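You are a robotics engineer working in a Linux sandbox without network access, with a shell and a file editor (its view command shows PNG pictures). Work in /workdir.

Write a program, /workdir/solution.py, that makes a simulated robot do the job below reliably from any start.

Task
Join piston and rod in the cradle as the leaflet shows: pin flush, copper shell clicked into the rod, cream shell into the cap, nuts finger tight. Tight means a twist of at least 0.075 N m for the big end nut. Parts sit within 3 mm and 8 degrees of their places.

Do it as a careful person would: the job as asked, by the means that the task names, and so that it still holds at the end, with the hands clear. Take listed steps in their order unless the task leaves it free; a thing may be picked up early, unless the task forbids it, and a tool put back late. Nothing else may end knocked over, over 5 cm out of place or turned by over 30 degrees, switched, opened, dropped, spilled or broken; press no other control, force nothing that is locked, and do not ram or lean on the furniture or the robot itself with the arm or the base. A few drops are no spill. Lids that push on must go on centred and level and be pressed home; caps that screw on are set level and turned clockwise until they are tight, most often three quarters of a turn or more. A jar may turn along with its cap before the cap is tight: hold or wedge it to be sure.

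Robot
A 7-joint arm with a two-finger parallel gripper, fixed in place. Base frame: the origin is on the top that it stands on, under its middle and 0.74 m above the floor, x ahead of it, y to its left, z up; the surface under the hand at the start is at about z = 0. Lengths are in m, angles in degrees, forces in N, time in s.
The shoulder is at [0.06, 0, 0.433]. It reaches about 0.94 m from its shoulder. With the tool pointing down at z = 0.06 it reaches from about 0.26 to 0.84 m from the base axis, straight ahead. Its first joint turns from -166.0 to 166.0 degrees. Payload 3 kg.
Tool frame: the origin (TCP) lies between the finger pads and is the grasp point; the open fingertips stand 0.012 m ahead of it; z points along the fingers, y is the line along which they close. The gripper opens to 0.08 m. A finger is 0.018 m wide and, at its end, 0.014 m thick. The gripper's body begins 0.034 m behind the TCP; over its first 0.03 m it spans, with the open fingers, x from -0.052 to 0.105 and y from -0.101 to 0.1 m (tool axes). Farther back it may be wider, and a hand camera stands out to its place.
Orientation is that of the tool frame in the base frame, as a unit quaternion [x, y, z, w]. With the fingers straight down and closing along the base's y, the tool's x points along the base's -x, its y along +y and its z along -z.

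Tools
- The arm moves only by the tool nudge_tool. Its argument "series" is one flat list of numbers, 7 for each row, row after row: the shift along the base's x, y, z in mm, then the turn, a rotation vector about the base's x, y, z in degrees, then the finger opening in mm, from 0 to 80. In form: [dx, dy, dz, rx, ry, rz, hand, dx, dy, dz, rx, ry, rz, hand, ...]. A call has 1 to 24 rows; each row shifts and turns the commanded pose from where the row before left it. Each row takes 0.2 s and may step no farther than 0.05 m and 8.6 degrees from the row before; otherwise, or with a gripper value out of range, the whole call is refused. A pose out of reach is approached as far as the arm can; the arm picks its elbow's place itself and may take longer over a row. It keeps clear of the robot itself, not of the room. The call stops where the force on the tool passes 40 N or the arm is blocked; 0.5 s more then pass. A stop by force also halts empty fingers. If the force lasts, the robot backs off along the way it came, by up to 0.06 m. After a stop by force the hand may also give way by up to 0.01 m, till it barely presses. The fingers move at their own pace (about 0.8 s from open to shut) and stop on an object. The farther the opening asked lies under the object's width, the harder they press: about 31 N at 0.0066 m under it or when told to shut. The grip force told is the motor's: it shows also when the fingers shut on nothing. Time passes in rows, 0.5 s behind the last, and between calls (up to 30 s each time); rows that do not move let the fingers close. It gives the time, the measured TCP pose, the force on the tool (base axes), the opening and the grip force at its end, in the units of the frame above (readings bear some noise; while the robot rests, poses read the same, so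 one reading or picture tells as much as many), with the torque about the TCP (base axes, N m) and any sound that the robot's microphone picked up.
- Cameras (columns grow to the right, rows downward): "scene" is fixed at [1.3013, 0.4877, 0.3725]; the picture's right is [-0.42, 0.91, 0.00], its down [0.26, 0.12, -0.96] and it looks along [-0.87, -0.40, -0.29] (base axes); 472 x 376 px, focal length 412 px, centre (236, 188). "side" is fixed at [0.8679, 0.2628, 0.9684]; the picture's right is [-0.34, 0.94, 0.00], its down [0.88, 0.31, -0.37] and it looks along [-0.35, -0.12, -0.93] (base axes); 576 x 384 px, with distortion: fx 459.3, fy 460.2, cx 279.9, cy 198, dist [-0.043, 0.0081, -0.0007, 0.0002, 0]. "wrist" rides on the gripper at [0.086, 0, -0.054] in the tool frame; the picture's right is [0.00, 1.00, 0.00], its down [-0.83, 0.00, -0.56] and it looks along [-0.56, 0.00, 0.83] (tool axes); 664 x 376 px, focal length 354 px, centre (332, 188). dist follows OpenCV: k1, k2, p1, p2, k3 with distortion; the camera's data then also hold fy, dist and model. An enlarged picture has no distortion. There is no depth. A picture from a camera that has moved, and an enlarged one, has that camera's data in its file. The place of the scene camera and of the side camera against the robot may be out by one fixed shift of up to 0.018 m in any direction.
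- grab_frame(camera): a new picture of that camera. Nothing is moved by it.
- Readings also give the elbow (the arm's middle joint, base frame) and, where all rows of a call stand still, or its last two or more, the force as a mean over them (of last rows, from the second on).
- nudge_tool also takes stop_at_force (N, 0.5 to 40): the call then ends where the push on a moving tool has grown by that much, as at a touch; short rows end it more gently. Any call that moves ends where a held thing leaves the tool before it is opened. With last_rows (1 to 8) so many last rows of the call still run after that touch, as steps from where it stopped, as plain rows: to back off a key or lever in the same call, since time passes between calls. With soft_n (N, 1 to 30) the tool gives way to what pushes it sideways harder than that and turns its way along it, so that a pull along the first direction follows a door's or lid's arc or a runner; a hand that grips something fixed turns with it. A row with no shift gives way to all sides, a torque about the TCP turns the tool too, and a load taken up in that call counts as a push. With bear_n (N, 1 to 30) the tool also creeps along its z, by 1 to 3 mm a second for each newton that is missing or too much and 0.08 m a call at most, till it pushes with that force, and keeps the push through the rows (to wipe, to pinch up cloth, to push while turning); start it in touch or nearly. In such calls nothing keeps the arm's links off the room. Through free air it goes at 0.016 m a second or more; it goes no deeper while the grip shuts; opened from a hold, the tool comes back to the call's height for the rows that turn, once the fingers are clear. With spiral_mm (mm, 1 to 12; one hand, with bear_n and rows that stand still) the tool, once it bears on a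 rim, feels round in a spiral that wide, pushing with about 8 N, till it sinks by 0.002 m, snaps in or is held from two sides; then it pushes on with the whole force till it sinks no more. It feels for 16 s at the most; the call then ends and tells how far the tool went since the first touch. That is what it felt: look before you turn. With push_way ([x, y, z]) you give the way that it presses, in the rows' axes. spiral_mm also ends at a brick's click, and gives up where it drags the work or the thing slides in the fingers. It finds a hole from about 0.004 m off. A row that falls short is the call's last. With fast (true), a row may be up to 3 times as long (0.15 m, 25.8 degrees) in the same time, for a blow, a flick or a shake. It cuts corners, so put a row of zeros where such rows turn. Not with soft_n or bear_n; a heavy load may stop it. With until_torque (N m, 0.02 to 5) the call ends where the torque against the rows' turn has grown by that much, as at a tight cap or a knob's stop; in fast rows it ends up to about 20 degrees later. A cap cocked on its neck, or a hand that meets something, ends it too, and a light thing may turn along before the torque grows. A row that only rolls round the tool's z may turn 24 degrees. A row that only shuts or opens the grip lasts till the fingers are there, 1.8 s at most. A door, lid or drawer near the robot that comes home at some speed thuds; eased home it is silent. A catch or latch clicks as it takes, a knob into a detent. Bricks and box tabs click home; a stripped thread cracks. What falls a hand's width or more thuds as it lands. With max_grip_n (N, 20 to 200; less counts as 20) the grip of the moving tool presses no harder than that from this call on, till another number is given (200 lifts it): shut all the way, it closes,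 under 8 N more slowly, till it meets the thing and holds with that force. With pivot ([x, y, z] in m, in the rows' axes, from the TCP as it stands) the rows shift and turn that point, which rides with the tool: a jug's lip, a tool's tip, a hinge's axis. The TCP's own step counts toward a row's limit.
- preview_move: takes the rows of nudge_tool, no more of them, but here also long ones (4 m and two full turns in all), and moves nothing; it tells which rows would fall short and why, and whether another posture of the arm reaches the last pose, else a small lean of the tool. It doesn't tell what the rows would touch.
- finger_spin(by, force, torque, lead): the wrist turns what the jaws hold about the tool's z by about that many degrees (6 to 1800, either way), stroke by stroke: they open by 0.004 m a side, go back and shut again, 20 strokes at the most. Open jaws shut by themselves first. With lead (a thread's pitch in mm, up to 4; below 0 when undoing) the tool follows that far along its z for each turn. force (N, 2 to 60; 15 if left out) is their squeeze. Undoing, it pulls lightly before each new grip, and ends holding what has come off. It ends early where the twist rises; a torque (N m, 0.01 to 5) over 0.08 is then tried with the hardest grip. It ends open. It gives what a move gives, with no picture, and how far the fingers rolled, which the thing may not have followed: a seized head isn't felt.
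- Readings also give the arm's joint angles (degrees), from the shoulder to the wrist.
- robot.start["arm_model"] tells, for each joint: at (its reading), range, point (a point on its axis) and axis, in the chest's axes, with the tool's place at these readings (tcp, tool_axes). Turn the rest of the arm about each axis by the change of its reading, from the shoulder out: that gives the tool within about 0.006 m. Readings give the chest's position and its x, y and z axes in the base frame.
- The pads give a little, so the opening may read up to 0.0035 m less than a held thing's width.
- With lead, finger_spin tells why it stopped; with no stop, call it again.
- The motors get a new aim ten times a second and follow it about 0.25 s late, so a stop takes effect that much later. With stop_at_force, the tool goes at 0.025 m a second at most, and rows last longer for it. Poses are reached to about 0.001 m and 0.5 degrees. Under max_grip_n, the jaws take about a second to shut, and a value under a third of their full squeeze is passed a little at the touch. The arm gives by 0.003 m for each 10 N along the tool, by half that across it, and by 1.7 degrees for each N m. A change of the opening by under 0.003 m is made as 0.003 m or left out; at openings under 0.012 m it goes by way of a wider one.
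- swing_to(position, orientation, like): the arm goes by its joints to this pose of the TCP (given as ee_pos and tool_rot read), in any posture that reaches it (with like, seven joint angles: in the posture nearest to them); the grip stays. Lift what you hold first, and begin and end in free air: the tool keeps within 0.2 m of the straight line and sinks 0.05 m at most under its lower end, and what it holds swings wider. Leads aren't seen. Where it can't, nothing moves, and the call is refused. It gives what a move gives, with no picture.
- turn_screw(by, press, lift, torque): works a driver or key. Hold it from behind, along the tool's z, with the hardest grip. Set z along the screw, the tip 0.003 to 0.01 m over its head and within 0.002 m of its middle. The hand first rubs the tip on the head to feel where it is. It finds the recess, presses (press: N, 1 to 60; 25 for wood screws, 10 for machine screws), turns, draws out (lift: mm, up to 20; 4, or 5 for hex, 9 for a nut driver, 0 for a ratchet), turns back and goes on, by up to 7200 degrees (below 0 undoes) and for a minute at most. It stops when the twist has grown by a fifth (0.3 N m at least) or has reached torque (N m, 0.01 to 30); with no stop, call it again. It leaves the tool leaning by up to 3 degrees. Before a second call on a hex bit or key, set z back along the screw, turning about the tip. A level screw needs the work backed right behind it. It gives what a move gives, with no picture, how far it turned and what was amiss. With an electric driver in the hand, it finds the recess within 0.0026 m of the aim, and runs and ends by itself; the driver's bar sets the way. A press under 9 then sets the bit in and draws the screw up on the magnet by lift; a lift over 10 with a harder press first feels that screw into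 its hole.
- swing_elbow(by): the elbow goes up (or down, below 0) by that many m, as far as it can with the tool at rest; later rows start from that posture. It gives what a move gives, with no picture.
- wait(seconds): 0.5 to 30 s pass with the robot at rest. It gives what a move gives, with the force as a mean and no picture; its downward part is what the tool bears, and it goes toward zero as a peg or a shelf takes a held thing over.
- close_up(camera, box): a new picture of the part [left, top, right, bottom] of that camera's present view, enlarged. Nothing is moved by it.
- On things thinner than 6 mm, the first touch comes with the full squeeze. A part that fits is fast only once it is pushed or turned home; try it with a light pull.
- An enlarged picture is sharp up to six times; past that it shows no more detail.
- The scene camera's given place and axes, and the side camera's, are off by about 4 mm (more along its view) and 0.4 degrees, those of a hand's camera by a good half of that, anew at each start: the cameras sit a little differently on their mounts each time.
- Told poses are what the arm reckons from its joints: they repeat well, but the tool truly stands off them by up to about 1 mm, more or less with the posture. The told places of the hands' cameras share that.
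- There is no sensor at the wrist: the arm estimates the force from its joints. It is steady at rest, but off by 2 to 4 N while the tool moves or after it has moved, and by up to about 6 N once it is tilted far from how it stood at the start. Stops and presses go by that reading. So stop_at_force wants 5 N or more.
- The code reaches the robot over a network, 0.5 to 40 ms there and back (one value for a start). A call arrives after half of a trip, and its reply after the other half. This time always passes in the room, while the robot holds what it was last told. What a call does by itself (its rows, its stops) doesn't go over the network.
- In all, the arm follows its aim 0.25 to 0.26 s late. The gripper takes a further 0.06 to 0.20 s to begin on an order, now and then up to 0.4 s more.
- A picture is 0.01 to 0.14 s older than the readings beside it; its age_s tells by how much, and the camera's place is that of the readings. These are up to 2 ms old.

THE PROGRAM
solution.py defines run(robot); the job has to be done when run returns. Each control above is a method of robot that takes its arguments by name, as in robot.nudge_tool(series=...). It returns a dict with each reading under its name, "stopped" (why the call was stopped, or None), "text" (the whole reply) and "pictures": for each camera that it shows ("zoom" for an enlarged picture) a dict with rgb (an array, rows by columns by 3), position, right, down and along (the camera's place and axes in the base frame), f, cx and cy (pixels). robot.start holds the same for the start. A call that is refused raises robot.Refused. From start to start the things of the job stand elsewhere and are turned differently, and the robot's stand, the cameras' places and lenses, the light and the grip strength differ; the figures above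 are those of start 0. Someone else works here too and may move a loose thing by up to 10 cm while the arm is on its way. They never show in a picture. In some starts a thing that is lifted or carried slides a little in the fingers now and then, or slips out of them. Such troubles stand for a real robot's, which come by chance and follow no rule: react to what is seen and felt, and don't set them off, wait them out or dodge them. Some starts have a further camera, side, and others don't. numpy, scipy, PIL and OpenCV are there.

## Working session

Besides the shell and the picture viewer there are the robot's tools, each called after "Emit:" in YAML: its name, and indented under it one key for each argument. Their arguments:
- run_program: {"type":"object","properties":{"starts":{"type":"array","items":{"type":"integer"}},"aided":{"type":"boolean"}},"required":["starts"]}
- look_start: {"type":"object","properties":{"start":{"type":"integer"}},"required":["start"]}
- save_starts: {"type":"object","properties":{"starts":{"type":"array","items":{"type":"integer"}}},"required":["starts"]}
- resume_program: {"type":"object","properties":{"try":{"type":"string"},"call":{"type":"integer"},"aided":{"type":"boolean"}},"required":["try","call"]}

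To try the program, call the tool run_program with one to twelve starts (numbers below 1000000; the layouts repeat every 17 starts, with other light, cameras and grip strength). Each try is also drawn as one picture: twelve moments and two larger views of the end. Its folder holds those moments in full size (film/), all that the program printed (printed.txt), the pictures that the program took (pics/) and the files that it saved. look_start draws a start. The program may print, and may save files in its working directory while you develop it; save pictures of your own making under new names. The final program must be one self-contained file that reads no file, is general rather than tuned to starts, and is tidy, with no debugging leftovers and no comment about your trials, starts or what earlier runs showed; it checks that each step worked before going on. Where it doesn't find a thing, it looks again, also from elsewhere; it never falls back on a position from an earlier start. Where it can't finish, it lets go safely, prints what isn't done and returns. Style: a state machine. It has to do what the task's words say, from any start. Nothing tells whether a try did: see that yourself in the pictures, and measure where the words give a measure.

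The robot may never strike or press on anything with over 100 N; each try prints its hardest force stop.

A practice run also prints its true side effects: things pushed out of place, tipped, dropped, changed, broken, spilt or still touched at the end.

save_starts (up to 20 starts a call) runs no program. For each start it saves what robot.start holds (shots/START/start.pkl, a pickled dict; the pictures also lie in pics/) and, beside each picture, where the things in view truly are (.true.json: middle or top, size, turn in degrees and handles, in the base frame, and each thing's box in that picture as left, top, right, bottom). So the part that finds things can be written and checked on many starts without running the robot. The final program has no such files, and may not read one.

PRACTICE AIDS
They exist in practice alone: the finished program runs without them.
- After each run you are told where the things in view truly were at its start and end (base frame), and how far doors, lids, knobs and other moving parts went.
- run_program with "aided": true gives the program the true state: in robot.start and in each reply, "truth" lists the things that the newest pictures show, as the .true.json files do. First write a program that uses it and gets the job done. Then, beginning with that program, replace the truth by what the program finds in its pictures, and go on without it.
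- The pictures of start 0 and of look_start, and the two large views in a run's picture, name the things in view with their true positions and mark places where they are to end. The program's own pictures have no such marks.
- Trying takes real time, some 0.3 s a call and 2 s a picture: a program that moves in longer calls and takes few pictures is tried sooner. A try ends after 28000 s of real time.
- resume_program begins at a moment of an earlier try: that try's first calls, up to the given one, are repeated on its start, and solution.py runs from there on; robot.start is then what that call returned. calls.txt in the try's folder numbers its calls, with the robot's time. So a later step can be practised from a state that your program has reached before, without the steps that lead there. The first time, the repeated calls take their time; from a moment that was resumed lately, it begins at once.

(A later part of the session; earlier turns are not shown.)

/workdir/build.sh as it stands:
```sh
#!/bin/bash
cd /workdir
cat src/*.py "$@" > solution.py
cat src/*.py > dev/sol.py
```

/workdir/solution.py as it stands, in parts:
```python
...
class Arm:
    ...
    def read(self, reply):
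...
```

```bash
cd /workdir && ./build.sh dev/harness.py dev/r_odd.py && python3 -c "import ast;ast.parse(open('solution.py').read())"; for f in /tmp/w1.txt /tmp/w2.txt; do tail -n 4 $f; done; free -m
```

```text
step 2 failed 0 of 40
0:4023 L8 drop piston [-214.   60.] up[-0.  0. -1.] FAIL Lay:pis c7.4 26s | Lay:pis c7.2 25s | Lay:pis c7.2 24s
0:4026 L15 drop piston [-132.  -20.] up[0. 0. 1.] FAIL Sea:pis c5.7 |   !! Setback: the arm finds no way to its goal. | Sea:pis c11.7 | Sea:pis c17.7 | Sea:pis c23.7 | Sea:pis c29.7
step 0 failed 2 of 40
5:4009 L15 drop cap [-127.  -76.] up[0. 0. 1.] OK Fit:cap c5.2 |   !! Setback: the arm finds no way to its goal. | Fit:cap c8.3
5:4033 L16 drop cap [-135.   35.] up[0. 0. 1.] OK Lay:cap c4.8 47s |   !! Setback: the arm finds no way to its goal. | Lay:cap c5.6 37s | Lay:cap c6.9 skew 51s | Lay:cap c7.1 skew 12s | Fit:cap c2.6
step 5 failed 0 of 40
7:4020 L9 drop second nut [-164.   60.] up[0. 0. 1.] OK Run:sec c2.8 |   !! Setback: the arm finds no way to its goal. | Run:sec c4.1 7s
               total        used        free      shared  buff/cache   available
Mem:            3984         384        3488          13         382        3600
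Swap:              0           0           0
```

Emit:
run_program:
  starts: [1,4,5,8,10,12]

```text
start 1: the program ran to its end; ended at 895 s after 632 calls; force stops 0; side effects: none; picture: runs/044_start1/film.png
truly, at the start (base frame, m): slipper piston middle [0.181, 0.305, 0.036], turned -27.0 degrees; forged rod middle [0.273, 0.139, 0.022], turned -54.0 degrees; bright piston pin middle [0.499, 0.52, 0.02], turned -43.0 degrees; big end cap middle [0.457, 0.483, 0.027], turned 38.0 degrees; copper rod shell middle [0.562, 0.307, 0.011], turned 152.0 degrees; cream cap shell middle [0.426, 0.438, 0.023], turned 79.0 degrees; big end nut middle [0.489, 0.346, 0.019], turned 69.0 degrees; big end nut middle [0.715, 0.483, 0.007], turned -142.0 degrees; piston cradle middle [0.343, 0.35, 0.089], turned 45.0 degrees; piston job board middle [0.357, 0.336, 0.012], turned 45.0 degrees; piston leaflet middle [0.192, 0.617, 0.133], turned 56.0 degrees
truly, at the end (base frame, m): slipper piston middle [0.343, 0.35, 0.07], turned -135.0 degrees; forged rod middle [0.338, 0.356, 0.132], turned -135.0 degrees; bright piston pin middle [0.344, 0.35, 0.071], turned 135.0 degrees; big end cap middle [0.458, 0.483, 0.027], turned 38.0 degrees; copper rod shell middle [0.335, 0.359, 0.164], turned -134.0 degrees; cream cap shell middle [0.426, 0.438, 0.023], turned 79.0 degrees; big end nut middle [0.489, 0.346, 0.019], turned 69.0 degrees; big end nut middle [0.407, 0.23, 0.019], turned 131.0 degrees; piston cradle middle [0.343, 0.35, 0.089], turned 45.0 degrees
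plain copper shell opening 43.0 off [0.6 0.1]
odd copper shell opening 5.3 off [0.4 1.7]
odd copper shell opening 4.8 off [0.9 5.9]
plain first nut opening 14.1 off [2.4 0.2]
odd first nut opening 12.6 off [0.6 0. ]
odd first nut opening 12.6 off [0.6 0. ]
reach [ 0.53  0.29 -0.8 ]
Setback: the copper shell is not where it seemed to be.
Piston and rod are joined.

start 4: the program ran to its end; ended at 802 s after 555 calls; force stops 0; side effects: none; picture: runs/044_start4/film.png
truly, at the start (base frame, m): slipper piston middle [0.262, 0.134, 0.036], turned 45.0 degrees; forged rod middle [0.344, 0.068, 0.022], turned -52.0 degrees; bright piston pin middle [0.569, 0.449, 0.02], turned -42.0 degrees; big end cap middle [0.445, 0.419, 0.027], turned -160.0 degrees; copper rod shell middle [0.591, 0.276, 0.023], turned -63.0 degrees; cream cap shell middle [0.465, 0.108, 0.023], turned 58.0 degrees; big end nut middle [0.57, 0.155, 0.007], turned 156.0 degrees; big end nut middle [0.515, 0.418, 0.019], turned -18.0 degrees; piston cradle middle [0.414, 0.279, 0.089], turned 45.0 degrees; piston job board middle [0.428, 0.265, 0.012], turned 45.0 degrees
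truly, at the end (base frame, m): slipper piston middle [0.414, 0.28, 0.07], turned 46.0 degrees; forged rod middle [0.409, 0.285, 0.132], turned -134.0 degrees; bright piston pin middle [0.414, 0.28, 0.071], turned 136.0 degrees; big end cap middle [0.445, 0.419, 0.027], turned -160.0 degrees; copper rod shell middle [0.406, 0.288, 0.164], turned 46.0 degrees; cream cap shell middle [0.465, 0.108, 0.023], turned 58.0 degrees; big end nut middle [0.57, 0.155, 0.007], turned 156.0 degrees; big end nut middle [0.533, 0.216, 0.019], turned 133.0 degrees; piston cradle middle [0.414, 0.279, 0.089], turned 45.0 degrees
plain copper shell opening 42.9 off [0.8 0.1]
odd copper shell opening 4.4 off [1.4 5. ]
odd copper shell opening 5.1 off [1.5 3.3]
plain first nut opening 13.9 off [3.3 0. ]
odd first nut opening 12.5 off [0.9 1.3]
odd first nut opening 12.5 off [0.8 0. ]
reach [ 0.53  0.29 -0.8 ]
Setback: the copper shell has slipped out of the fingers.
Piston and rod are joined.

start 5: the program ran to its end; ended at 762 s after 526 calls; force stops 0; side effects: none; picture: runs/044_start5/film.png
truly, at the start (base frame, m): slipper piston middle [0.283, 0.06, 0.036], turned 4.0 degrees; forged rod middle [0.241, -0.095, 0.022], turned -99.0 degrees; bright piston pin middle [0.67, 0.015, 0.02], turned -88.0 degrees; big end cap middle [0.511, -0.122, 0.027], turned -46.0 degrees; copper rod shell middle [0.324, -0.187, 0.01], turned -85.0 degrees; cream cap shell middle [0.591, -0.175, 0.017], turned -153.0 degrees; big end nut middle [0.781, 0.124, 0.007], turned 92.0 degrees; big end nut middle [0.455, -0.196, 0.007], turned -152.0 degrees; piston cradle middle [0.44, 0.005, 0.089], turned 0.0 degrees; piston job board middle [0.44, -0.015, 0.012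], turned 0.0 degrees; piston leaflet middle [0.347, 0.318, 0.133], turned -7.0 degrees
truly, at the end (base frame, m): slipper piston middle [0.441, 0.005, 0.07], turned -180.0 degrees; forged rod middle [0.441, 0.012, 0.132], turned -180.0 degrees; bright piston pin middle [0.441, 0.005, 0.071], turned 90.0 degrees; big end cap middle [0.511, -0.122, 0.027], turned -46.0 degrees; copper rod shell middle [0.441, 0.016, 0.164], turned -180.0 degrees; cream cap shell middle [0.591, -0.175, 0.017], turned -153.0 degrees; big end nut middle [0.781, 0.124, 0.007], turned 92.0 degrees; big end nut middle [0.455, -0.196, 0.007], turned -152.0 degrees; piston cradle middle [0.44, 0.005, 0.089], turned 0.0 degrees
plain copper shell opening 42.9 off [0.7 0.7]
odd copper shell opening 4.9 off [1.1 1.7]
odd copper shell opening 4.9 off [0.7 3.3]
Setback in practice the first nut cannot be got at
reach [ 0.53  0.29 -0.8 ]
Piston and rod are joined.

start 8: the program ran to its end; ended at 766 s after 518 calls; force stops 0; side effects: none; picture: runs/044_start8/film.png
truly, at the start (base frame, m): slipper piston middle [0.262, 0.134, 0.036], turned 45.0 degrees; forged rod middle [0.344, 0.068, 0.022], turned -51.0 degrees; bright piston pin middle [0.569, 0.449, 0.02], turned -44.0 degrees; big end cap middle [0.54, 0.143, 0.021], turned 66.0 degrees; copper rod shell middle [0.76, 0.427, 0.011], turned 96.0 degrees; cream cap shell middle [0.59, 0.301, 0.023], turned 152.0 degrees; big end nut middle [0.501, 0.343, 0.019], turned -121.0 degrees; big end nut middle [0.36, 0.369, 0.019], turned 117.0 degrees; piston leaflet middle [0.18, 0.498, 0.133], turned 50.0 degrees
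truly, at the end (base frame, m): slipper piston middle [0.414, 0.28, 0.07], turned 45.0 degrees; forged rod middle [0.409, 0.285, 0.132], turned -134.0 degrees; bright piston pin middle [0.414, 0.28, 0.071], turned 135.0 degrees; big end cap middle [0.54, 0.143, 0.021], turned 66.0 degrees; copper rod shell middle [0.406, 0.288, 0.164], turned 46.0 degrees; cream cap shell middle [0.59, 0.301, 0.023], turned 152.0 degrees; big end nut middle [0.549, 0.23, 0.019], turned -45.0 degrees; big end nut middle [0.463, 0.427, 0.019], turned 60.0 degrees; piston cradle middle [0.414, 0.279, 0.089], turned 45.0 degrees
Setback in practice the copper shell cannot be got at
plain first nut opening 13.6 off [2.4 0.3]
odd first nut opening 12.6 off [0.5 0. ]
odd first nut opening 12.6 off [0.6 0.1]
reach [ 0.53  0.29 -0.8 ]
Piston and rod are joined.

start 10: the program ran to its end; ended at 891 s after 602 calls; force stops 0; side effects: none; picture: runs/044_start10/film.png
truly, at the start (base frame, m): slipper piston middle [0.12, 0.276, 0.036], turned 45.0 degrees; forged rod middle [0.203, 0.21, 0.022], turned -53.0 degrees; bright piston pin middle [0.428, 0.59, 0.02], turned -42.0 degrees; big end cap middle [0.339, 0.564, 0.027], turned 133.0 degrees; copper rod shell middle [0.606, 0.479, 0.011], turned 68.0 degrees; cream cap shell middle [0.42, 0.489, 0.023], turned -61.0 degrees; big end nut middle [0.444, 0.45, 0.019], turned 72.0 degrees; big end nut middle [0.393, 0.337, 0.019], turned 157.0 degrees; piston leaflet middle [0.016, 0.598, 0.133], turned 33.0 degrees; piston cradle middle [0.272, 0.421, 0.089], turned 45.0 degrees; piston job board middle [0.286, 0.407, 0.012], turned 45.0 degrees
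truly, at the end (base frame, m): slipper piston middle [0.273, 0.421, 0.07], turned 45.0 degrees; forged rod middle [0.267, 0.427, 0.132], turned -135.0 degrees; bright piston pin middle [0.273, 0.421, 0.071], turned 135.0 degrees; big end cap middle [0.339, 0.564, 0.027], turned 133.0 degrees; copper rod shell middle [0.265, 0.429, 0.164], turned 46.0 degrees; cream cap shell middle [0.42, 0.489, 0.023], turned -61.0 degrees; big end nut middle [0.444, 0.45, 0.019], turned 73.0 degrees; big end nut middle [0.336, 0.3, 0.019], turned 90.0 degrees; piston cradle middle [0.272, 0.421, 0.089], turned 45.0 degrees
plain copper shell opening 42.8 off [1.6 0.4]
odd copper shell opening 4.9 off [1.  4.7]
odd copper shell opening 5.3 off [0.6 1.1]
plain first nut opening 13.9 off [1.6 0. ]
odd first nut opening 12.8 off [0.7 0. ]
odd first nut opening 12.8 off [0.5 0.2]
reach [ 0.83 -0.   -0.56]
Piston and rod are joined.

start 12: the program ran to its end; ended at 788 s after 547 calls; force stops 0; side effects: none; picture: runs/044_start12/film.png
truly, at the start (base frame, m): slipper piston middle [0.303, 0.178, 0.036], turned -63.0 degrees; forged rod middle [0.344, 0.068, 0.022], turned -52.0 degrees; bright piston pin middle [0.569, 0.449, 0.02], turned -41.0 degrees; big end cap middle [0.501, 0.072, 0.015], turned -44.0 degrees; copper rod shell middle [0.486, 0.148, 0.023], turned -59.0 degrees; cream cap shell middle [0.599, 0.231, 0.023], turned 44.0 degrees; big end nut middle [0.738, 0.458, 0.007], turned 135.0 degrees; big end nut middle [0.615, 0.551, 0.007], turned 171.0 degrees; piston cradle middle [0.414, 0.279, 0.089], turned 45.0 degrees; piston job board middle [0.428, 0.265, 0.012], turned 45.0 degrees
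truly, at the end (base frame, m): slipper piston middle [0.414, 0.28, 0.07], turned 45.0 degrees; forged rod middle [0.409, 0.285, 0.132], turned -135.0 degrees; bright piston pin middle [0.414, 0.28, 0.071], turned -45.0 degrees; big end cap middle [0.501, 0.072, 0.015], turned -44.0 degrees; copper rod shell middle [0.406, 0.288, 0.164], turned 45.0 degrees; cream cap shell middle [0.599, 0.231, 0.023], turned 44.0 degrees; big end nut middle [0.477, 0.414, 0.019], turned 60.0 degrees; big end nut middle [0.615, 0.551, 0.007], turned 171.0 degrees; piston cradle middle [0.414, 0.28, 0.089], turned 45.0 degrees
plain copper shell opening 42.3 off [0.5 0.1]
odd copper shell opening 4.2 off [0.3 2. ]
odd copper shell opening 4.2 off [0.9 0.6]
plain first nut opening 13.7 off [2.1 0.3]
odd first nut opening 12.6 off [1.  0.5]
odd first nut opening 12.6 off [0.3 0.1]
reach [ 0.53  0.29 -0.8 ]
Piston and rod are joined.
```

```bash
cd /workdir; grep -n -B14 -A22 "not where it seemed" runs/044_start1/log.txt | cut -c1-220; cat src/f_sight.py
```

```text
144-  track rod [397, 400] 0.71/236 moved [-0.    0.04  0.11] [ 0.   -0.09 -0.  ] sway [ 0.03  0.02 -0.11]
145-  track pin [403, 407] 0.82/297 moved [ 0.05 -0.06  0.17] [-0.68 -0.12 -0.1 ] sway [-0.11 -0.13  0.08]
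146-  track pin [403, 407] 0.82/295 moved [ 0.   -0.01  0.07] [-1.1  -0.01 -0.01] sway [-0.1  -0.11  0.11]
147-  measure pin [403, 407] 0.81/292 [230.29   9.27  20.69] up [-0. -0.  1.] moved [-0.1   0.08  0.19]
148-plan InsertPin pin cost 5.7 w16 skew (0, 0, 0) tilt -16 > -16 [  46.   74.    7.   51.   -6.   71. -174.] [111.  36. -38. 148. 133.  17. -97.]
149-  track pin [412] 0.89/161 moved [0.26 0.16 0.1 ] [ 0.03 -0.03  0.02] sway [ 0.  0. -0.]
150-  track pin [450] 0.92/98 moved [ 0.18 -0.01  0.2 ] [-0.01 -0.53  0.09] sway [-0.04  0.03  0.  ]
151-  track pin [452] 0.92/101 moved [ 0.   -0.02 -0.37] [-0.    0.25 -0.03] sway [-0.01  0.    0.02]
152-push pin 0.63 0.2
153-reach [ 0.53  0.29 -0.8 ]
154-  track pin [465, 469] 0.84/121 moved [ 0.4  -0.   -0.02] [-0.  0.  0.] sway [ 0.07 -0.21 -0.25]
155-inspect pin [ 0.4  -0.   -0.02] [-0.  0.  0.]
156-== saved 469 t 684.9 real 825 cpu 169
157-  track rod [471, 473] 0.76/266 moved [ 0.43 -0.08 -0.02] [-0.02  0.05  0.09] sway [-0.32  0.19 -0.1 ]
158:  measure failed the copper shell is not where it seemed to be 476 [  38.14 -129.85   21.82]
159:Setback: the copper shell is not where it seemed to be.
160-  cradle fit 481 0.92/217 [0.61 0.  ]
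161-  cradle fit 481 0.92/217 [0.61 0.  ]
162-== saved 481 t 702.3 real 844 cpu 173
163-  track copper shell [517, 519] 0.94/516 moved [-0.01 -0.01 -0.01] [0. 0. 0.] sway [-0.24 -0.08 -0.04]
164-  track copper shell [517, 519] 0.94/516 moved [-0. -0. -0.] [-0. -0.  0.] sway [-0.24 -0.08 -0.04]
165-  redness 1.13
166-  redness 1.07
167-  measure copper shell [517, 519] 0.94/516 [  96.1  -146.33   21.91] up [-1.  0.  0.] moved [-0.01  0.18  0.34]
168-== saved 519 t 735.5 real 884 cpu 183
169-  track rod [523, 526] 0.70/235 moved [-0.25  0.08  0.01] [ 0.   -0.06  0.04] sway [-0.16 -0.12  0.1 ]
170-  track copper shell [528, 531] 0.96/533 moved [-0.   -0.01 -0.01] [-0.01 -0.   -0.  ] sway [-0.39  0.31  0.12]
171-  track copper shell [528, 531] 0.96/533 moved [-0. -0. -0.] [0. 0. 0.] sway [-0.39  0.31  0.12]
172-  redness 1.16
173-  redness 1.03
174-  measure copper shell [528, 531] 0.96/532 [  96.01 -146.22   22.07] up [-1. -0.  0.] moved [-0.14  0.01  0.16]
175-plan LayDown copper shell cost 5.2 w43 skew (0, 0, 0) tilt -42 > 48 [  19.   55.    3.   94.   33.   64. -151.] [34. 55. -0. 90.  3. 83.  2.]
176-  track copper shell [536] 0.97/273 moved [-0.06 -0.23 -1.04] [ 0.05 -0.2  -0.06] sway [ 0. -0. -0.]
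177-  track copper shell [546] 0.99/236 moved [ 0.46 -0.01 -0.27] [0.   0.09 0.1 ] sway [0.04 0.   0.02]
178-push copper shell 0.49 0.3
179-  track copper shell [553, 556] 0.93/531 moved [-0.01  0.   -0.  ] [ 0.  0. -0.] sway [ 0.3   0.03 -0.18]
180-  track copper shell [553, 556] 0.93/531 moved [-0.  0. -0.] [ 0. -0. -0.] sway [ 0.3   0.03 -0.18]
181-  redness 0.97


# ------------------------------------------------------------------------------------- sight

@dataclass
class Fit:
    evidence: float
    agreement: float
    pose: np.ndarray


class Sight:
    """Finds and measures things with the hand camera."""
    SLIDING = spread([3, 3, 0.01], [0.01, 0.01, 2])     # the doubt about a thing that can only slide on the board

    def __init__(self, arm, bench):
        self.arm, self.bench = arm, bench

    def heading(self, T):
        return np.degrees(np.arctan2(T[1, 0], T[0, 0]))

    def look_down(self, target):
        """Point the camera at a place from so high up that nothing on the table is in the way."""
        bearing = np.degrees(np.arctan2(target[1], target[0]))
        unknown = STAND + Boxes([[-1000, 1000, -1000, 1000, -100, 290]])
        tools = [self.arm.camera_at(target, 520, bearing, dip) for dip in (65, 75, 85)]
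        self.arm.travel_to_best(tools, [1, 0, 0], unknown)

    def fit_cradle(self, T):
        """Fit the cradle to an enlarged picture, near a pose or one of its quarter turns."""
        view = self.arm.picture(apply(T, CRADLE.middle), 0.14)
        guesses = [match(CRADLE, [T @ turn(z=quarter + a) for a in range(-8, 9)], view, 25, 1.5)[0]
                   for quarter in range(0, 360, 90)]
        fits = [self.fit(self.bench.fixture, [view], T, spread([5, 5, 3], [0.3, 0.3, 2]), 2, sway=0) for T in guesses]
        return max(fits, key=lambda fit: fit.agreement)

    def find_cradle(self):
        """Look down from high up, bearing by bearing, until the cradle shows."""
        arm = self.arm
        arm.glide(moved(arm.pose, EZ * max(0.38 - arm.pose[2, 3], 0)), step=40)
        ahead = np.degrees(np.arctan2(arm.pose[1, 3], arm.pose[0, 3]))
        for reach, bearing in product((0.5, 0.68), sorted(range(-80, 121, 40), key=lambda b: abs(b - ahead))):
            with suppress(Unreachable):
                self.look_down(apply(turn(z=bearing), reach * EX))
                view = arm.picture()
                guesses = [[pose(spot) @ turn(z=a) for a in range(0, 360, 4)] for spot in green_spots(view)]
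                rough = [self.fit_cradle(match(CRADLE, turns, view, 70, 3)[0]) for turns in guesses]
                for T in (fit.pose for fit in rough if fit.agreement > 0.5):
                    self.look_down(T[:3, 3])
                    seen = self.fit_cradle(T)
                    if seen.agreement > 0.75:
                        place = pose(seen.pose[:3, 3] * [1, 1, 0]) @ turn(z=self.heading(seen.pose))
                        self.bench.fixture.pose = self.bench.board = place
                        return
        raise Setback('the cradle is nowhere to be seen')

    def calibrate(self):
        """Measure the cradle from several sides, and with it how the camera sits on the hand."""
        arm, bench = self.arm, self.bench
        target, views = apply(bench.cradle, [0, 0.01, 0.05]), []
        ways = list(product((230, 280), range(0, 360, 20), (45, 60, 75)))
        for k in range(4):
            tools = [arm.camera_at(target, *way) for way in ways]
            costs = [way[0] / 100 + sum(4 * np.exp(-apart(T, view.tool)[1] / 40) for view in views)
                     for way, T in zip(ways, tools)]
            arm.travel_to_best(tools, costs, bench.obstacles())
            views.append(arm.picture(target, 0.11))
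        arm.set_grip(30)
        tips = arm.picture(apply(arm.pose, [0.005, 0, 0.003]), 0.02), fingertips(arm.opening)
        arm.set_grip(80)
        arm.correction, bench.fixture.pose = calibrate(bench.cradle, views, *tips)
        if agreement(CRADLE, bench.cradle, views) < 0.65 or agreement(tips[1], np.eye(4), tips[:1]) < 0.35:
            arm.correction = np.eye(4)
            raise Setback('the pictures of the cradle do not agree')
        bench.board = bench.cradle

    def stand_back(self, x, y, heading, dip):
        """Take the camera high over a place given in the board's frame."""
        arm, bench = self.arm, self.bench
        ways = list(product((290, 330, 380), (0, 180, 30, -30, 150, 210, 90, 270), range(dip, dip - 31, -10)))
        target, ahead = apply(bench.board, [x * MM, y * MM, 0]), self.heading(bench.board) + heading
        tools = [arm.camera_at(target, far, ahead + a, down) for far, a, down in ways]
        costs = [far / 30 + 4 * abs(np.sin(np.radians(a))) + (dip - down) / 8 for far, a, down in ways]
        arm.travel_to_best(tools, costs, bench.obstacles())

    def retire(self):
        """Take the hand well clear of the work."""
        ways = np.array(list(product((480, 400, 320), range(0, 360, 30), (60, 75))))
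        tools = [self.arm.camera_at(self.bench.fixture.middle, *way) for way in ways]
        self.arm.travel_to_best(tools, -ways[:, 0] / 25, self.bench.obstacles())

    def unexplained(self, view):
        """Which edges of a picture lie where parts can be, and belong to nothing that is known."""
        bench, pixels = self.bench, np.argwhere(view.edges)[:, ::-1]
        points = view.on_plane(pixels, bench.ground(view.on_plane(pixels, 0.01))[:, None] + 4 * MM)
        lines = LABEL.at(bench.cradle) + BOARD_EDGES.at(bench.board)
        known = (bench.things() + lines + view.hand.grown(2).at(view.pose)).grown(3)
        x, y, _ = apply(inverse(bench.board), points).T / MM
        return (abs(x) < 590) & (-232 < y) & (y < 160) & ~known.block(view.eye, points)

    def candidates(self, part, view, guesses, radius, count):
        """The likeliest unlike poses of a part, within radius mm of the guesses."""
        shape, others, unlike = part.shape, self.bench.scenery(part), []
        for T in match(shape, guesses, view, radius, max(1, shape.radius / MM / 20))[:200]:
            if len(unlike) < count and all(apart(T @ twin, other)[1] > 20 for other in unlike for twin in part.twins):
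                unlike.append(T)
        poses = [match(shape, T @ wobbles(shape), view, 4, 0.8)[0] for T in unlike]
        poses = [refine(shape, T, [view], spread(4, 6), (1.5, 1, 0.7, 0.4), others, sway=0) for T in poses]
        return sorted(poses, key=lambda T: -evidence(shape, T, [view], others))

    def look(self, middle, radius, ways, costs, earlier=()):
        """A picture of a sphere from one of the ways (distance, heading, dip), unlike the earlier views."""
        tools = [self.arm.camera_at(middle, *way) for way in ways]
        eyes = (tools @ self.arm.mount)[:, :3, 3]
        for view in earlier:
            costs = costs + 6 * np.exp(-(angle(eyes - middle, view.eye - middle) / 40) ** 2)
        self.arm.travel_to_best(tools, costs, self.bench.obstacles())
        return self.arm.picture(middle, radius)

    def look_at(self, part, earlier=()):
        """A picture of a loose part from where least hides it."""
        near = max(135, 2.3 * part.shape.radius / MM + 30)
        ways = list(product((near, near + 50, near + 120, near + 180), range(0, 360, 20), (40, 56, 72)))
        things = self.bench.supports() + self.bench.things(part)
        points = apply(part.pose, part.shape.corners[::7]) + EZ * 2 * MM
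        eyes = [(self.arm.camera_at(part.middle, *way) @ self.arm.mount)[:3, 3] for way in ways]
        costs = np.array([8 * things.block(eye, points).mean() + way[0] / 60 + abs(way[2] - 52) / 50
                          for way, eye in zip(ways, eyes)])
        return self.look(part.middle, part.shape.radius * 1.1 + 0.012, ways, costs, earlier)

    def fit(self, part, views, guess, doubt, reach=1.5, hosts=(), **options):
        """Refine a guess at a part's pose, with its hosts as anchors; returns the evidence, agreement and pose."""
        others, anchors = self.bench.scenery(part, *hosts), [(host.shape, host.pose) for host in hosts]
        reaches = [r for r in (2, 1.5, 1, 0.7, 0.4, 0.25) if r <= reach]
        T = refine(part.shape, guess, views, doubt, reaches, others, anchors, **options)
        scene = part.shape, T, views, others + anchors
        return Fit(evidence(*scene), agreement(*scene), T)

    def track(self, part, views, strays, radius, doubt, reach=1.5, **options):
        """Fit a part where it should be or, if the pictures clearly say so, in one of the stray poses."""
        fits = [self.fit(part, views, match(part.shape, strays, view, radius, 0.5, level=False)[0], doubt, 1, **options)
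                for view in views]
        stray = max(fits, key=lambda fit: fit.evidence)
        expected = self.fit(part, views, part.pose, doubt, reach, **options)
        return stray if stray.evidence > expected.evidence + 0.15 * abs(expected.evidence) + 5 else expected

    def measure(self, part):
        """Measure a loose part from two sides; returns the views."""
        shape, others, fits = part.shape, self.bench.scenery(part), []
        views = [self.look_at(part)]
        guesses = np.concatenate([part.pose @ wobbles(shape), self.bench.lying(part, part.middle, anyhow=True)])
        for T in self.candidates(part, views[0], guesses, 15, 4):
            if agreement(shape, T, [views[0]], others) > 0.5 or evidence(shape, T, [views[0]], others) > 60:
                if len(views) == 1:
                    part.pose = T
                    views.append(self.look_at(part, views))
                ray = unit(apply(T, shape.middle) - views[0].eye) * MM
                depths = [moved(T, ray * k) for k in np.arange(-20, 20, 0.5)]
                for guess in match(shape, depths, views[1], 1, 0.45)[:3:2]:
                    fits.append(self.fit(part, views, guess, spread(2, 4), 1))
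        best = max(fits, key=lambda fit: fit.evidence, default=Fit(0, 0, part.pose))
        for _ in range(2 if fits else 0):           # one view leaves the tilt in doubt
            part.pose = best.pose
            best = self.track(part, views, best.pose @ wobbles(shape), 4, spread(2, 4), 1)
        part.pose = best.pose
        if best.agreement < 0.55 or best.evidence < 120 or part.middle[2] < self.bench.ground(part.middle) + 3 * MM:
            raise Lost(part, 'is not where it seemed to be')
        if shape is SHELL and (max(redness(view, part.pose) for view in views) > 0.5) != (part is self.bench.copper):
            raise Lost(part, 'was taken for the other shell')
        part.pose = self.bench.settled(part)
        return views

    def examine(self, part, ways, doubt, strays, hosts):
        """Fit a part in the cradle to two pictures, taken from some of the distances, headings and dips."""
        ways, views = np.array(list(product(*ways))) + [0, self.heading(self.bench.cradle), 0], []
        for _ in range(2):
            views.append(self.look(part.middle, part.shape.radius + 0.012, ways, ways[:, 0] / 60, views))
        return self.track(part, views, part.pose @ np.array(strays), 2.5 * doubt[:3].min() / MM + 1, doubt, hosts=hosts)

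    def trace_cradle(self, view):
        """Fit the cradle where it was or, if the picture clearly says so, where it may have been slid."""
        old = guess = self.bench.cradle
        for turns, radius, slack in (range(-40, 41, 4), 110, 4), (range(-8, 9), 25, 2), (range(-3, 4), 8, 1):
            guess = match(CRADLE, [guess @ turn(z=a) for a in turns], view, radius, slack)[0]
        fits = [self.fit(self.bench.fixture, [view], T, self.SLIDING, 2, sway=0) for T in (old, guess)]
        return max(fits, key=lambda fit: fit.evidence)

    def follow_cradle(self):
        """Look whether the cradle has been moved; what sits in it has then moved along."""
        bench, views = self.bench, []
        ways = np.array(list(product((330, 400), range(0, 360, 20), (60, 75))))
        for _ in range(3):
            views.append(self.look(bench.fixture.middle, 0.19, ways, ways[:, 0] / 60, views))
            seen = self.trace_cradle(views[-1])
            if seen.agreement > 0.6:
                if max(apart(bench.cradle, seen.pose)) > 2.5:
                    bench.move_cradle(seen.pose)
                    closer = [(230, 280), range(0, 360, 20), (45, 60)]
                    bench.move_cradle(self.examine(bench.fixture, closer, self.SLIDING, [np.eye(4)], ()).pose)
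                return
        raise Setback('the cradle is no longer to be seen')

    def sightings(self, part, views):
        """Where a part may lie, going by some overviews: the likeliest places first, and tilted poses last."""
        shape, tried = part.shape, []
        spots = [(busy, view, view.on_plane(pixel, 0.025)) for view in views
                 for pixel, busy in zip(*busy_spots(view, self.unexplained(view), shape.radius, 4))]
        spots.sort(key=lambda spot: -spot[0])
        for anyhow, count in ((False, 12), (True, 6)):
            found = [(self.candidates(part, view, self.bench.lying(part, spot, anyhow),
                                      max(0.7 * shape.radius / MM, 14), 1 + 2 * anyhow)[0], [view])
                     for busy, view, spot in spots[:count] if busy > 0.2 * spots[0][0]]
            for T, where in sorted(found, key=lambda pair: -evidence(shape, *pair)):
                middle = apply(T, shape.middle)
                if agreement(shape, T, where) > 0.58 and all(np.linalg.norm(middle - p) > 0.015 for p in tried):
                    tried.append(middle)
                    yield T

    def search(self, part, views):
        """Look closely wherever some overviews seem to show a part; returns whether it was there."""
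        for part.pose in self.sightings(part, views):
            try:
                self.measure(part)
                return True
            except Setback:
                part.pose = None
        return False

    def survey(self):
        """Look the bench over, from ever other places; returns whether all missing parts were found."""
        bench = self.bench
        for first, y, heading, dip in [(-260, -40, 0, 90), (-200, -20, 0, 90), (-320, 20, 90, 65), (-260, -90, 30, 70)]:
            views = []
            for x in range(first, 431, 125):
                with suppress(Unreachable):
                    self.stand_back(x, y, heading, dip)
                    views.append(self.arm.mosaic())
            if all(self.search(part, views) for part in bench.missing()):
                return True
        return False
```

```bash
cd /workdir && ./build.sh && md5sum solution.py && awk 'length>120' solution.py | wc -l && grep -n "print(\|open(\|pickle\|truth" solution.py; cd dev && (python3 fake.py 0 1 2 3 4 5 6 7 8 > /tmp/f1.txt 2>&1 &  python3 fake.py 9 10 11 12 13 14 15 16 > /tmp/f2.txt 2>&1; wait); tail -n 30 /tmp/f1.txt /tmp/f2.txt | cut -c1-200
```

```text
05b58fa1f055d430440a4e44670f493b  solution.py
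0
2121:                print(f'Setback: {loss}.')
2125:                print(f'Setback: {setback}.')
2160:        print(f'Setback: the {missing[0].name} is nowhere to be seen.')
2199:                print(f'In doubt: {setback}.')
2224:        print(f'Not fitted: {undone}.' if undone else 'Piston and rod are joined.')
Still running in the background as job /tmp/bash_jobs.1000/0bfc083003af (pid 8306).
```

```bash
cd /workdir && cat src/a_geometry.py src/b_models.py
```

```text
"""Join a piston and its connecting rod in the cradle, as the leaflet shows.

The parts are found and measured by fitting their outlines to pictures of the hand camera.
A state machine then fetches, fits and checks them one after the other.
Poses are 4 x 4 matrices in m; the dimensions of the parts and of the hand are written in mm.
"""
from collections import Counter
from contextlib import contextmanager, suppress
from dataclasses import dataclass
from functools import cache
from itertools import islice, product

import cv2
import numpy as np
from scipy.spatial import ConvexHull
from scipy.spatial.transform import Rotation

MM = 1e-3
EX, EY, EZ = np.eye(3)


# ---------------------------------------------------------------------------------- geometry

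def pose(p=(0, 0, 0), R=np.eye(3)):
    T = np.eye(4)
    T[:3, :3], T[:3, 3] = R, p
    return T


def shift(x=0.0, y=0.0, z=0.0):
    """A shift given in mm."""
    return pose(np.array([x, y, z]) * MM)


def turn(x=0.0, y=0.0, z=0.0):
    """A turn given as a rotation vector in degrees."""
    return pose(R=Rotation.from_rotvec([x, y, z], degrees=True).as_matrix())


def twist(v):
    """The pose of a small shift (m) and turn (rad)."""
    return pose(v[:3], Rotation.from_rotvec(v[3:]).as_matrix())


def inverse(T):
    return pose(-T[:3, :3].T @ T[:3, 3], T[:3, :3].T)


def apply(T, X):
    return np.asarray(X) @ T[:3, :3].T + T[:3, 3]


def moved(T, by):
    return pose(T[:3, 3] + by, T[:3, :3])


def unit(v):
    return v / np.linalg.norm(v, axis=-1, keepdims=True)


def angle(a, b):
    return np.degrees(np.arccos(np.clip(unit(a) @ unit(b), -1, 1)))


def apart(A, B):
    """How far two poses differ, in mm and in degrees."""
    rotation = Rotation.from_matrix(A[:3, :3].T @ B[:3, :3])
    return np.linalg.norm(A[:3, 3] - B[:3, 3]) / MM, np.degrees(rotation.magnitude())


def aligning(a, b):
    """The smallest turn that takes the direction a to b."""
    return pose(R=Rotation.align_vectors([b], [a])[0].as_matrix())


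class Boxes:
    """Oriented boxes that stand in for things in collision tests."""

    def __init__(self, spans=()):
        spans = np.reshape(spans, (-1, 3, 2)) * MM
        self.half = (spans[..., 1] - spans[..., 0]) / 2
        self.frames = np.reshape([pose(c) for c in spans.mean(2)], (-1, 4, 4))

    @classmethod
    def of(cls, frames, half):
        boxes = cls()
        boxes.frames, boxes.half = frames, half
        return boxes

    def at(self, T):
        return Boxes.of(T @ self.frames, self.half)

    def grown(self, by):
        return Boxes.of(self.frames, self.half + by * MM)

    def __add__(self, other):
        return Boxes.of(np.concatenate([self.frames, other.frames]), np.concatenate([self.half, other.half]))

    def gap(self, poses, other):
        """For each pose of these boxes, how far (mm, at least) they stay from all the other boxes."""
        return self.gaps(poses, other).min(1, initial=1000)

    def gaps(self, poses, other):
        """For each pose of these boxes, how far they stay from each of the other boxes."""
        poses = np.reshape(poses, (-1, 1, 4, 4))
        if len(poses) > 200:
            return np.vstack([self.gaps(half, other) for half in np.array_split(poses, 2)])
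        frames = poses @ self.frames
        back = other.frames[:, :3, :3].transpose(0, 2, 1)
        R = back @ frames[:, :, None, :3, :3]
        t = (back @ (frames[:, :, None, :3, 3] - other.frames[:, :3, 3])[..., None])[..., 0]
        a, b = np.broadcast_to(self.half[:, None], t.shape), np.broadcast_to(other.half, t.shape)
        gaps = (np.abs(t) - b - (np.abs(R) @ a[..., None])[..., 0]).max(-1)
        near = gaps < 0.04
        R, t, a, b = R[near], t[near], a[near], b[near]
        own = R.transpose(0, 2, 1)
        axes = np.concatenate([own] + [np.cross(own, e) for e in np.eye(3)], 1)
        length = np.linalg.norm(axes, axis=2)
        reach = np.abs(axes @ R) @ a[..., None] + np.abs(axes) @ b[..., None]
        along = (np.abs(axes @ t[..., None]) - reach)[..., 0] / np.maximum(length, 1e-3)
        gaps[near] = np.maximum(gaps[near], np.where(length > 1e-3, along, -1).max(1))
        return gaps.min(1, initial=1.0) / MM

    def block(self, eye, points):
        """Which of the points a box hides from the eye."""
        if len(points) > 4000:
            return np.concatenate([self.block(eye, half) for half in np.array_split(points, 2)])
        axes = self.frames[:, :3, :3]
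        origin = ((eye - self.frames[:, None, :3, 3]) @ axes)
        way = (points - eye) @ axes + 1e-12
        low, high = (-self.half[:, None] - origin) / way, (self.half[:, None] - origin) / way
        enter, leave = np.minimum(low, high).max(2), np.maximum(low, high).min(2)
        return ((enter < leave) & (enter < 1) & (leave > 0)).any(0)


def loft(rings, hollow=False):
    """A solid through rings of points; a hollow one leads from the last ring back to the first."""
    rings = np.asarray(rings, float)
    k, n = rings.shape[:2]
    faces = [[i * n + j, i * n + (j + 1) % n, (i + 1) % k * n + (j + 1) % n, (i + 1) % k * n + j]
             for i in range(k if hollow else k - 1) for j in range(n)]
    if not hollow:
        faces += [list(range(n))[::-1], list(range((k - 1) * n, k * n))]
    return rings.reshape(-1, 3) * MM, faces


def prism(outline, z0, z1):
    return loft([[(x, y, z) for x, y in outline] for z in (z0, z1)])


def block(x0, x1, y0, y1, z0, z1):
    return prism([(x0, y0), (x1, y0), (x1, y1), (x0, y1)], z0, z1)


def lathe(profile, hollow=False, n=32):
    a = np.arange(n) * 2 * np.pi / n
    return loft([np.c_[r * np.cos(a), r * np.sin(a), np.full(n, z)] for r, z in profile], hollow)


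def tube(r0, r1, z0, z1, n=32):
    return lathe([(r0, z0), (r1, z0), (r1, z1), (r0, z1)], True, n)


def arc(r0, r1, z0, z1, start, end, n=17):
    section = [(r0, z0), (r1, z0), (r1, z1), (r0, z1)]
    return loft([[(r * np.cos(a), r * np.sin(a), z) for r, z in section]
                 for a in np.radians(np.linspace(start, end, n))])


def rounded_square(half, radius):
    corners = enumerate([(1, 1), (-1, 1), (-1, -1), (1, -1)])
    return [(sx * (half - radius) + radius * np.cos(a), sy * (half - radius) + radius * np.sin(a))
            for q, (sx, sy) in corners for a in np.linspace(q, q + 1, 4) * np.pi / 2]


def put(T, solid):
    return apply(T, solid[0]), solid[1]


def twice(*solids):
    """The solids and their copies, turned half round about z."""
    return [put(turn(z=a), solid) for solid in solids for a in (0, 180)]


class Shape:
    """A thing made of solids, with the outline that it shows to a camera."""

    def __init__(self, solids):
        self.solids = solids
        triangles, edges, normals, first = [], [], [], 0
        for corners, faces in solids:
            areas = np.array([np.cross(corners[f], corners[np.roll(f, -1)]).sum(0) for f in faces])
            outward = int(np.sign(sum(n @ corners[f[0]] for n, f in zip(areas, faces))))
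            sides = {}
            for normal, face in zip(outward * unit(areas), faces):
                face = [first + i for i in face]
                triangles += [[face[0], *face[i:i + 2]][::outward] for i in range(1, len(face) - 1)]
                for ends in zip(face, face[1:] + face[:1]):
                    sides.setdefault(tuple(sorted(ends)), []).append(normal)
            edges += sides
            normals += sides.values()
            first += len(corners)
        self.corners = np.vstack([corners for corners, _ in solids])
        self.triangles, self.edges = self.corners[np.array(triangles)], self.corners[np.array(edges)]
        self.normals = np.array(normals)
        self.sharp = (self.normals[:, 0] * self.normals[:, 1]).sum(1) < 0.8
        self.boxes = Boxes([np.c_[corners.min(0), corners.max(0)] / MM for corners, _ in solids])
        self.hull = self.corners[ConvexHull(self.corners).vertices]
        self.middle = (self.corners.min(0) + self.corners.max(0)) / 2
        self.radius = np.linalg.norm(self.corners - self.middle, axis=1).max()
        self.girth = self.lines(self.middle + 0.2)[2].sum()
        self.sketches = {}

    def joined(self, other, T):
        return Shape(self.solids + [put(T, solid) for solid in other.solids])

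    def hides(self, eye, points):
        """Which of the points lie behind or inside this shape, seen from the eye."""
        a, b, c = (self.triangles - eye).transpose(1, 0, 2)
        normal = np.cross(b - a, c - a)
        height = (normal * a).sum(1)
        a, b, c, normal, height = (v[height < 0].astype(np.float32) for v in (a, b, c, normal, height))
        rays = (points - eye - 0.3 * MM * unit(points - eye)).astype(np.float32)
        hit = rays @ normal.T < height
        for p, q in ((a, b), (b, c), (c, a)):
            hit &= rays @ np.cross(p, q).T <= 0
        return hit.any(1)

    def lines(self, eye, creases=True):
        """The ends of the rims and creases that face the eye, and their lengths as it sees them."""
        front = np.einsum('eij,ej->ei', self.normals, eye - self.edges[:, 0]) > 0
        shown = (front[:, 0] != front[:, 1]) | (creases & self.sharp & front.any(1))
        start, end = self.edges[shown].transpose(1, 0, 2)
        return start, end, np.linalg.norm(np.cross(end - start, unit(start - eye)), axis=1) + 1e-9

    def outline(self, eye, count, creases=True):
        """Evenly spaced points, about count in all, on the lines that the eye sees, and the lines' directions there."""
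        start, end, lengths = self.lines(eye, creases)
        total = np.cumsum(lengths)
        marks = np.arange(0, total[-1], (self.girth if creases else total[-1]) / count)
        k = np.searchsorted(total, marks).clip(0, len(total) - 1)
        points = end[k] + ((total[k] - marks) / lengths[k])[:, None] * (start[k] - end[k])
        seen = ~self.hides(eye, points)
        return points[seen], unit(end - start)[k[seen]]

    def sketch(self, eye):
        """A coarse outline, shared by nearby places of the eye."""
        key = tuple(np.round(unit(eye - self.middle) * 7))
        if key not in self.sketches:
            self.sketches[key] = self.outline(self.middle + unit(np.array(key)) * 0.25, 200)
        return self.sketches[key]


# ------------------------------------------------------------------------------------ models
# The cradle's frame has its origin on the table under the cup, x along the board and y toward
# the post. A part's frame has x along its bore and z upward, as the part sits in the cradle.

BORE = turn(*[120 / np.sqrt(3)] * 3)            # lays a solid of revolution along x
BOARD_TOP, PLATE_TOP, CUP_FLOOR, TABLE_FRONT = 12.0, 24.0, 45.8, -235.0
PIN_HEIGHT, ROD_LENGTH, STUD_Y, STUD_TOP = 25.6, 104.8, 29.5, 134.2
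CAP_HEIGHT, CAP_BACK, NUT_HEIGHT, PITCH, PIN_LENGTH = 19.6, 29.3, 13.4, 1.25, 54.0
ROD_LEAN = 7.0
PISTON_SEAT = shift(z=CUP_FLOOR)
ROD_SEAT = shift(z=CUP_FLOOR + PIN_HEIGHT) @ turn(x=-ROD_LEAN)

CRADLE = Shape([
    loft([[(x, y, z) for x, y in rounded_square(half, 7)] for half, z in [(80, 12), (80, 23.2), (79, 24.2)]]),
    block(-55, 55, -75, -60.8, 24.2, 24.3),
    lathe([(37.8, 45), (37.8, 53.9), (32.9, 53.9), (32, 52), (32, CUP_FLOOR)]),
    block(-11.8, 11.8, 56, 73.6, 24.2, 160.3),
    put(ROD_SEAT, block(-16.9, 16.9, 37.3, 48.3, 83.3, 99)),
    *[put(ROD_SEAT, prism([(s * 10.5, 37.3), (s * 10.5, 31), (s * 12.5, 28.6), (s * 15, 28.6), (s * 16.9, 31),
                           (s * 16.9, 37.3)], 83.3, 99)) for s in (1, -1)]])
PISTON = Shape([
    lathe([(30.8, 0.5), (30.8, 11.6)]),
    *twice(arc(27.9, 31, 11.6, 47.1, 46, 134, 11),
           put(shift(z=PIN_HEIGHT) @ BORE, tube(8.2, 12.45, 11.3, 26.3)),
           block(18, 20.9, 11, 22, 11.6, 35.6), block(18, 20.9, -22, -11, 11.6, 35.6))])
ROD = Shape([
    put(BORE, tube(8.7, 12.3, -9.85, 9.85)),
    put(BORE, prism([(-8.5, 9), (8.5, 9), (14.45, 81), (-14.45, 81)], -6.5, 6.5)),
    put(shift(z=ROD_LENGTH) @ BORE, arc(21.65, 27.6, -10, 10, 180, 360)),
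    *twice(block(-10, 10, 21.8, 36.5, 87.3, ROD_LENGTH),
           put(shift(y=STUD_Y), lathe([(3.7, ROD_LENGTH), (3.7, STUD_TOP - 1), (2.7, STUD_TOP)], n=16)))])
PIN = Shape([put(BORE, tube(4.3, 7.9, -26.8, 26.8))])
SHELL = Shape([put(BORE, arc(19.5, 21.5, -9.82, 9.82, 180, 360))])
CAP_SECTIONS = [(37.4, 0, CAP_HEIGHT), (21.65, 0, CAP_HEIGHT), (21.2, 4.4, CAP_HEIGHT), (19.4, 9.6, CAP_HEIGHT),
                (17.2, 13.1, 21.6), (14.7, 15.9, 23.4), (11.95, 18.05, 24.9), (11.9, 18.1, 29.3), (8.1, 20.1, 29.3),
                (4.1, 21.3, 29.3)]              # y, and the lowest and highest z there
CAP = Shape([
    loft([[(-10, y, low), (10, y, low), (10, y, high), (-10, y, high)]
          for y, low, high in [*CAP_SECTIONS, (0, 21.65, 29.3), *np.array(CAP_SECTIONS[::-1]) * [-1, 1, 1]]]),
    *twice(loft([[(4.6 * np.cos(a), max(STUD_Y + 4.6 * np.sin(a), inner), z) for a in np.arange(16) * np.pi / 8]
                 for inner, z in [(27.6, 0), (0, CAP_HEIGHT)]]))])
NUT = Shape([lathe([(7.5, -5.7), (7.5, 5.7)], n=6), tube(4.3, 6.3, -NUT_HEIGHT / 2, NUT_HEIGHT / 2, 24)])

# The furniture of the job in the cradle's frame. The leaflet is allowed any place behind the board.
LEVEL = Boxes([[-1000, 1000, -1000, 1000, -100, 0]])
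TABLE = Boxes([[-600, 600, TABLE_FRONT, 420, -100, 0]])
BOARD = Boxes([[-310, 310, -170, 130, 0, BOARD_TOP]])
RAILS = Boxes([[-310, -296, -160, 120, 12, 25], [296, 310, -160, 120, 12, 25]])
CHOCKS = Boxes([[215, 245, -4, 3, 12, 17], [215, 245, 17, 24, 12, 17]])
FIXTURE = (Boxes([[-80, 80, -80, 80, 12, 24.5], [-12, 12, 56, 74, 24, 161]])
           + sum((Boxes([[-38, 38, -16, 16, 24, 54]]).at(turn(z=a)) for a in (0, 45, 90, 135)), Boxes())
           + Boxes([[-17, 17, 37.3, 49, 83, 100], [-17, -10.5, 28, 38, 83, 100],
                    [10.5, 17, 28, 38, 83, 100]]).at(ROD_SEAT))
BOLTS = Boxes([[x - 7, x + 7, y - 7, y + 7, 24, 30] for x in (-69, 69) for y in (-69, 69)])
LABEL = Boxes([[-55, 55, -75, -61, 24, 27]])
BOARD_EDGES = Boxes([[-310, 310, -170, -169, 0, 14], [-310, 310, 129, 130, 0, 14]])
CLUTTER = Boxes([[-500, 500, -250, 150, 0, 90]])       # where parts that are not yet found may stand
LEAFLET = Boxes([[-330, 330, 0, 330, -150, 0]]).at(shift(y=152) @ turn(x=54))

# The robot's stand and column in the base frame, and the hand in the tool's frame.
STAND = Boxes([[-210, 152, -132, 217, 68, 102], [-80, 130, -70, 70, 100, 520], [-200, -120, 150, 230, 100, 1200]])
HAND = Boxes([[-21, 21, -103, 103, -65, -34], [-32, 32, -104, 104, -112, -65], [-54, -30, -17, 17, -83, -42],
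              [72, 108, -20, 20, -86, -48], [28, 80, -10, 10, -104, -74]])
WRIST = sum((Boxes([[-47, 47, -33, 33, -290, -110]]).at(turn(z=a)) for a in (0, 90)),
            Boxes([[-42, 42, -95, 108, -152, -110]]))
MOUNT = shift(85.7, 0, -54.8) @ turn(y=-34.24) @ turn(z=90)


def fingers(opening):
    """The boxes of both fingers at an opening in mm."""
    parts = [(6.3, 14.2, 8, 11.9), (8.1, 14.2, 8, 10.6), (8.9, 14.2, -5.5, 8.9), (10.5, 19, -14, -5.5),
             (10.5, 25, -34, -14)]
    finger = Boxes([[-half, half, opening / 2, opening / 2 + thick, z0, z1] for half, thick, z0, z1 in parts])
    return finger + finger.at(turn(z=180))


def fingertips(opening):
    """The shape of both fingertips, which tells where the camera sits on its mount."""
    side = [(8.8, -5.5), (8.8, 8.6), (7.9, 10.5), (6, 11.8), (-6, 11.8), (-7.9, 10.5), (-8.8, 8.6), (-8.8, -5.5)]
    return Shape(twice(*[loft([[(x, opening / 2 + y, z) for x, z in side] for y in ends])
                         for ends in [(0, 9.3), (9.3, 14.2)]]))
```

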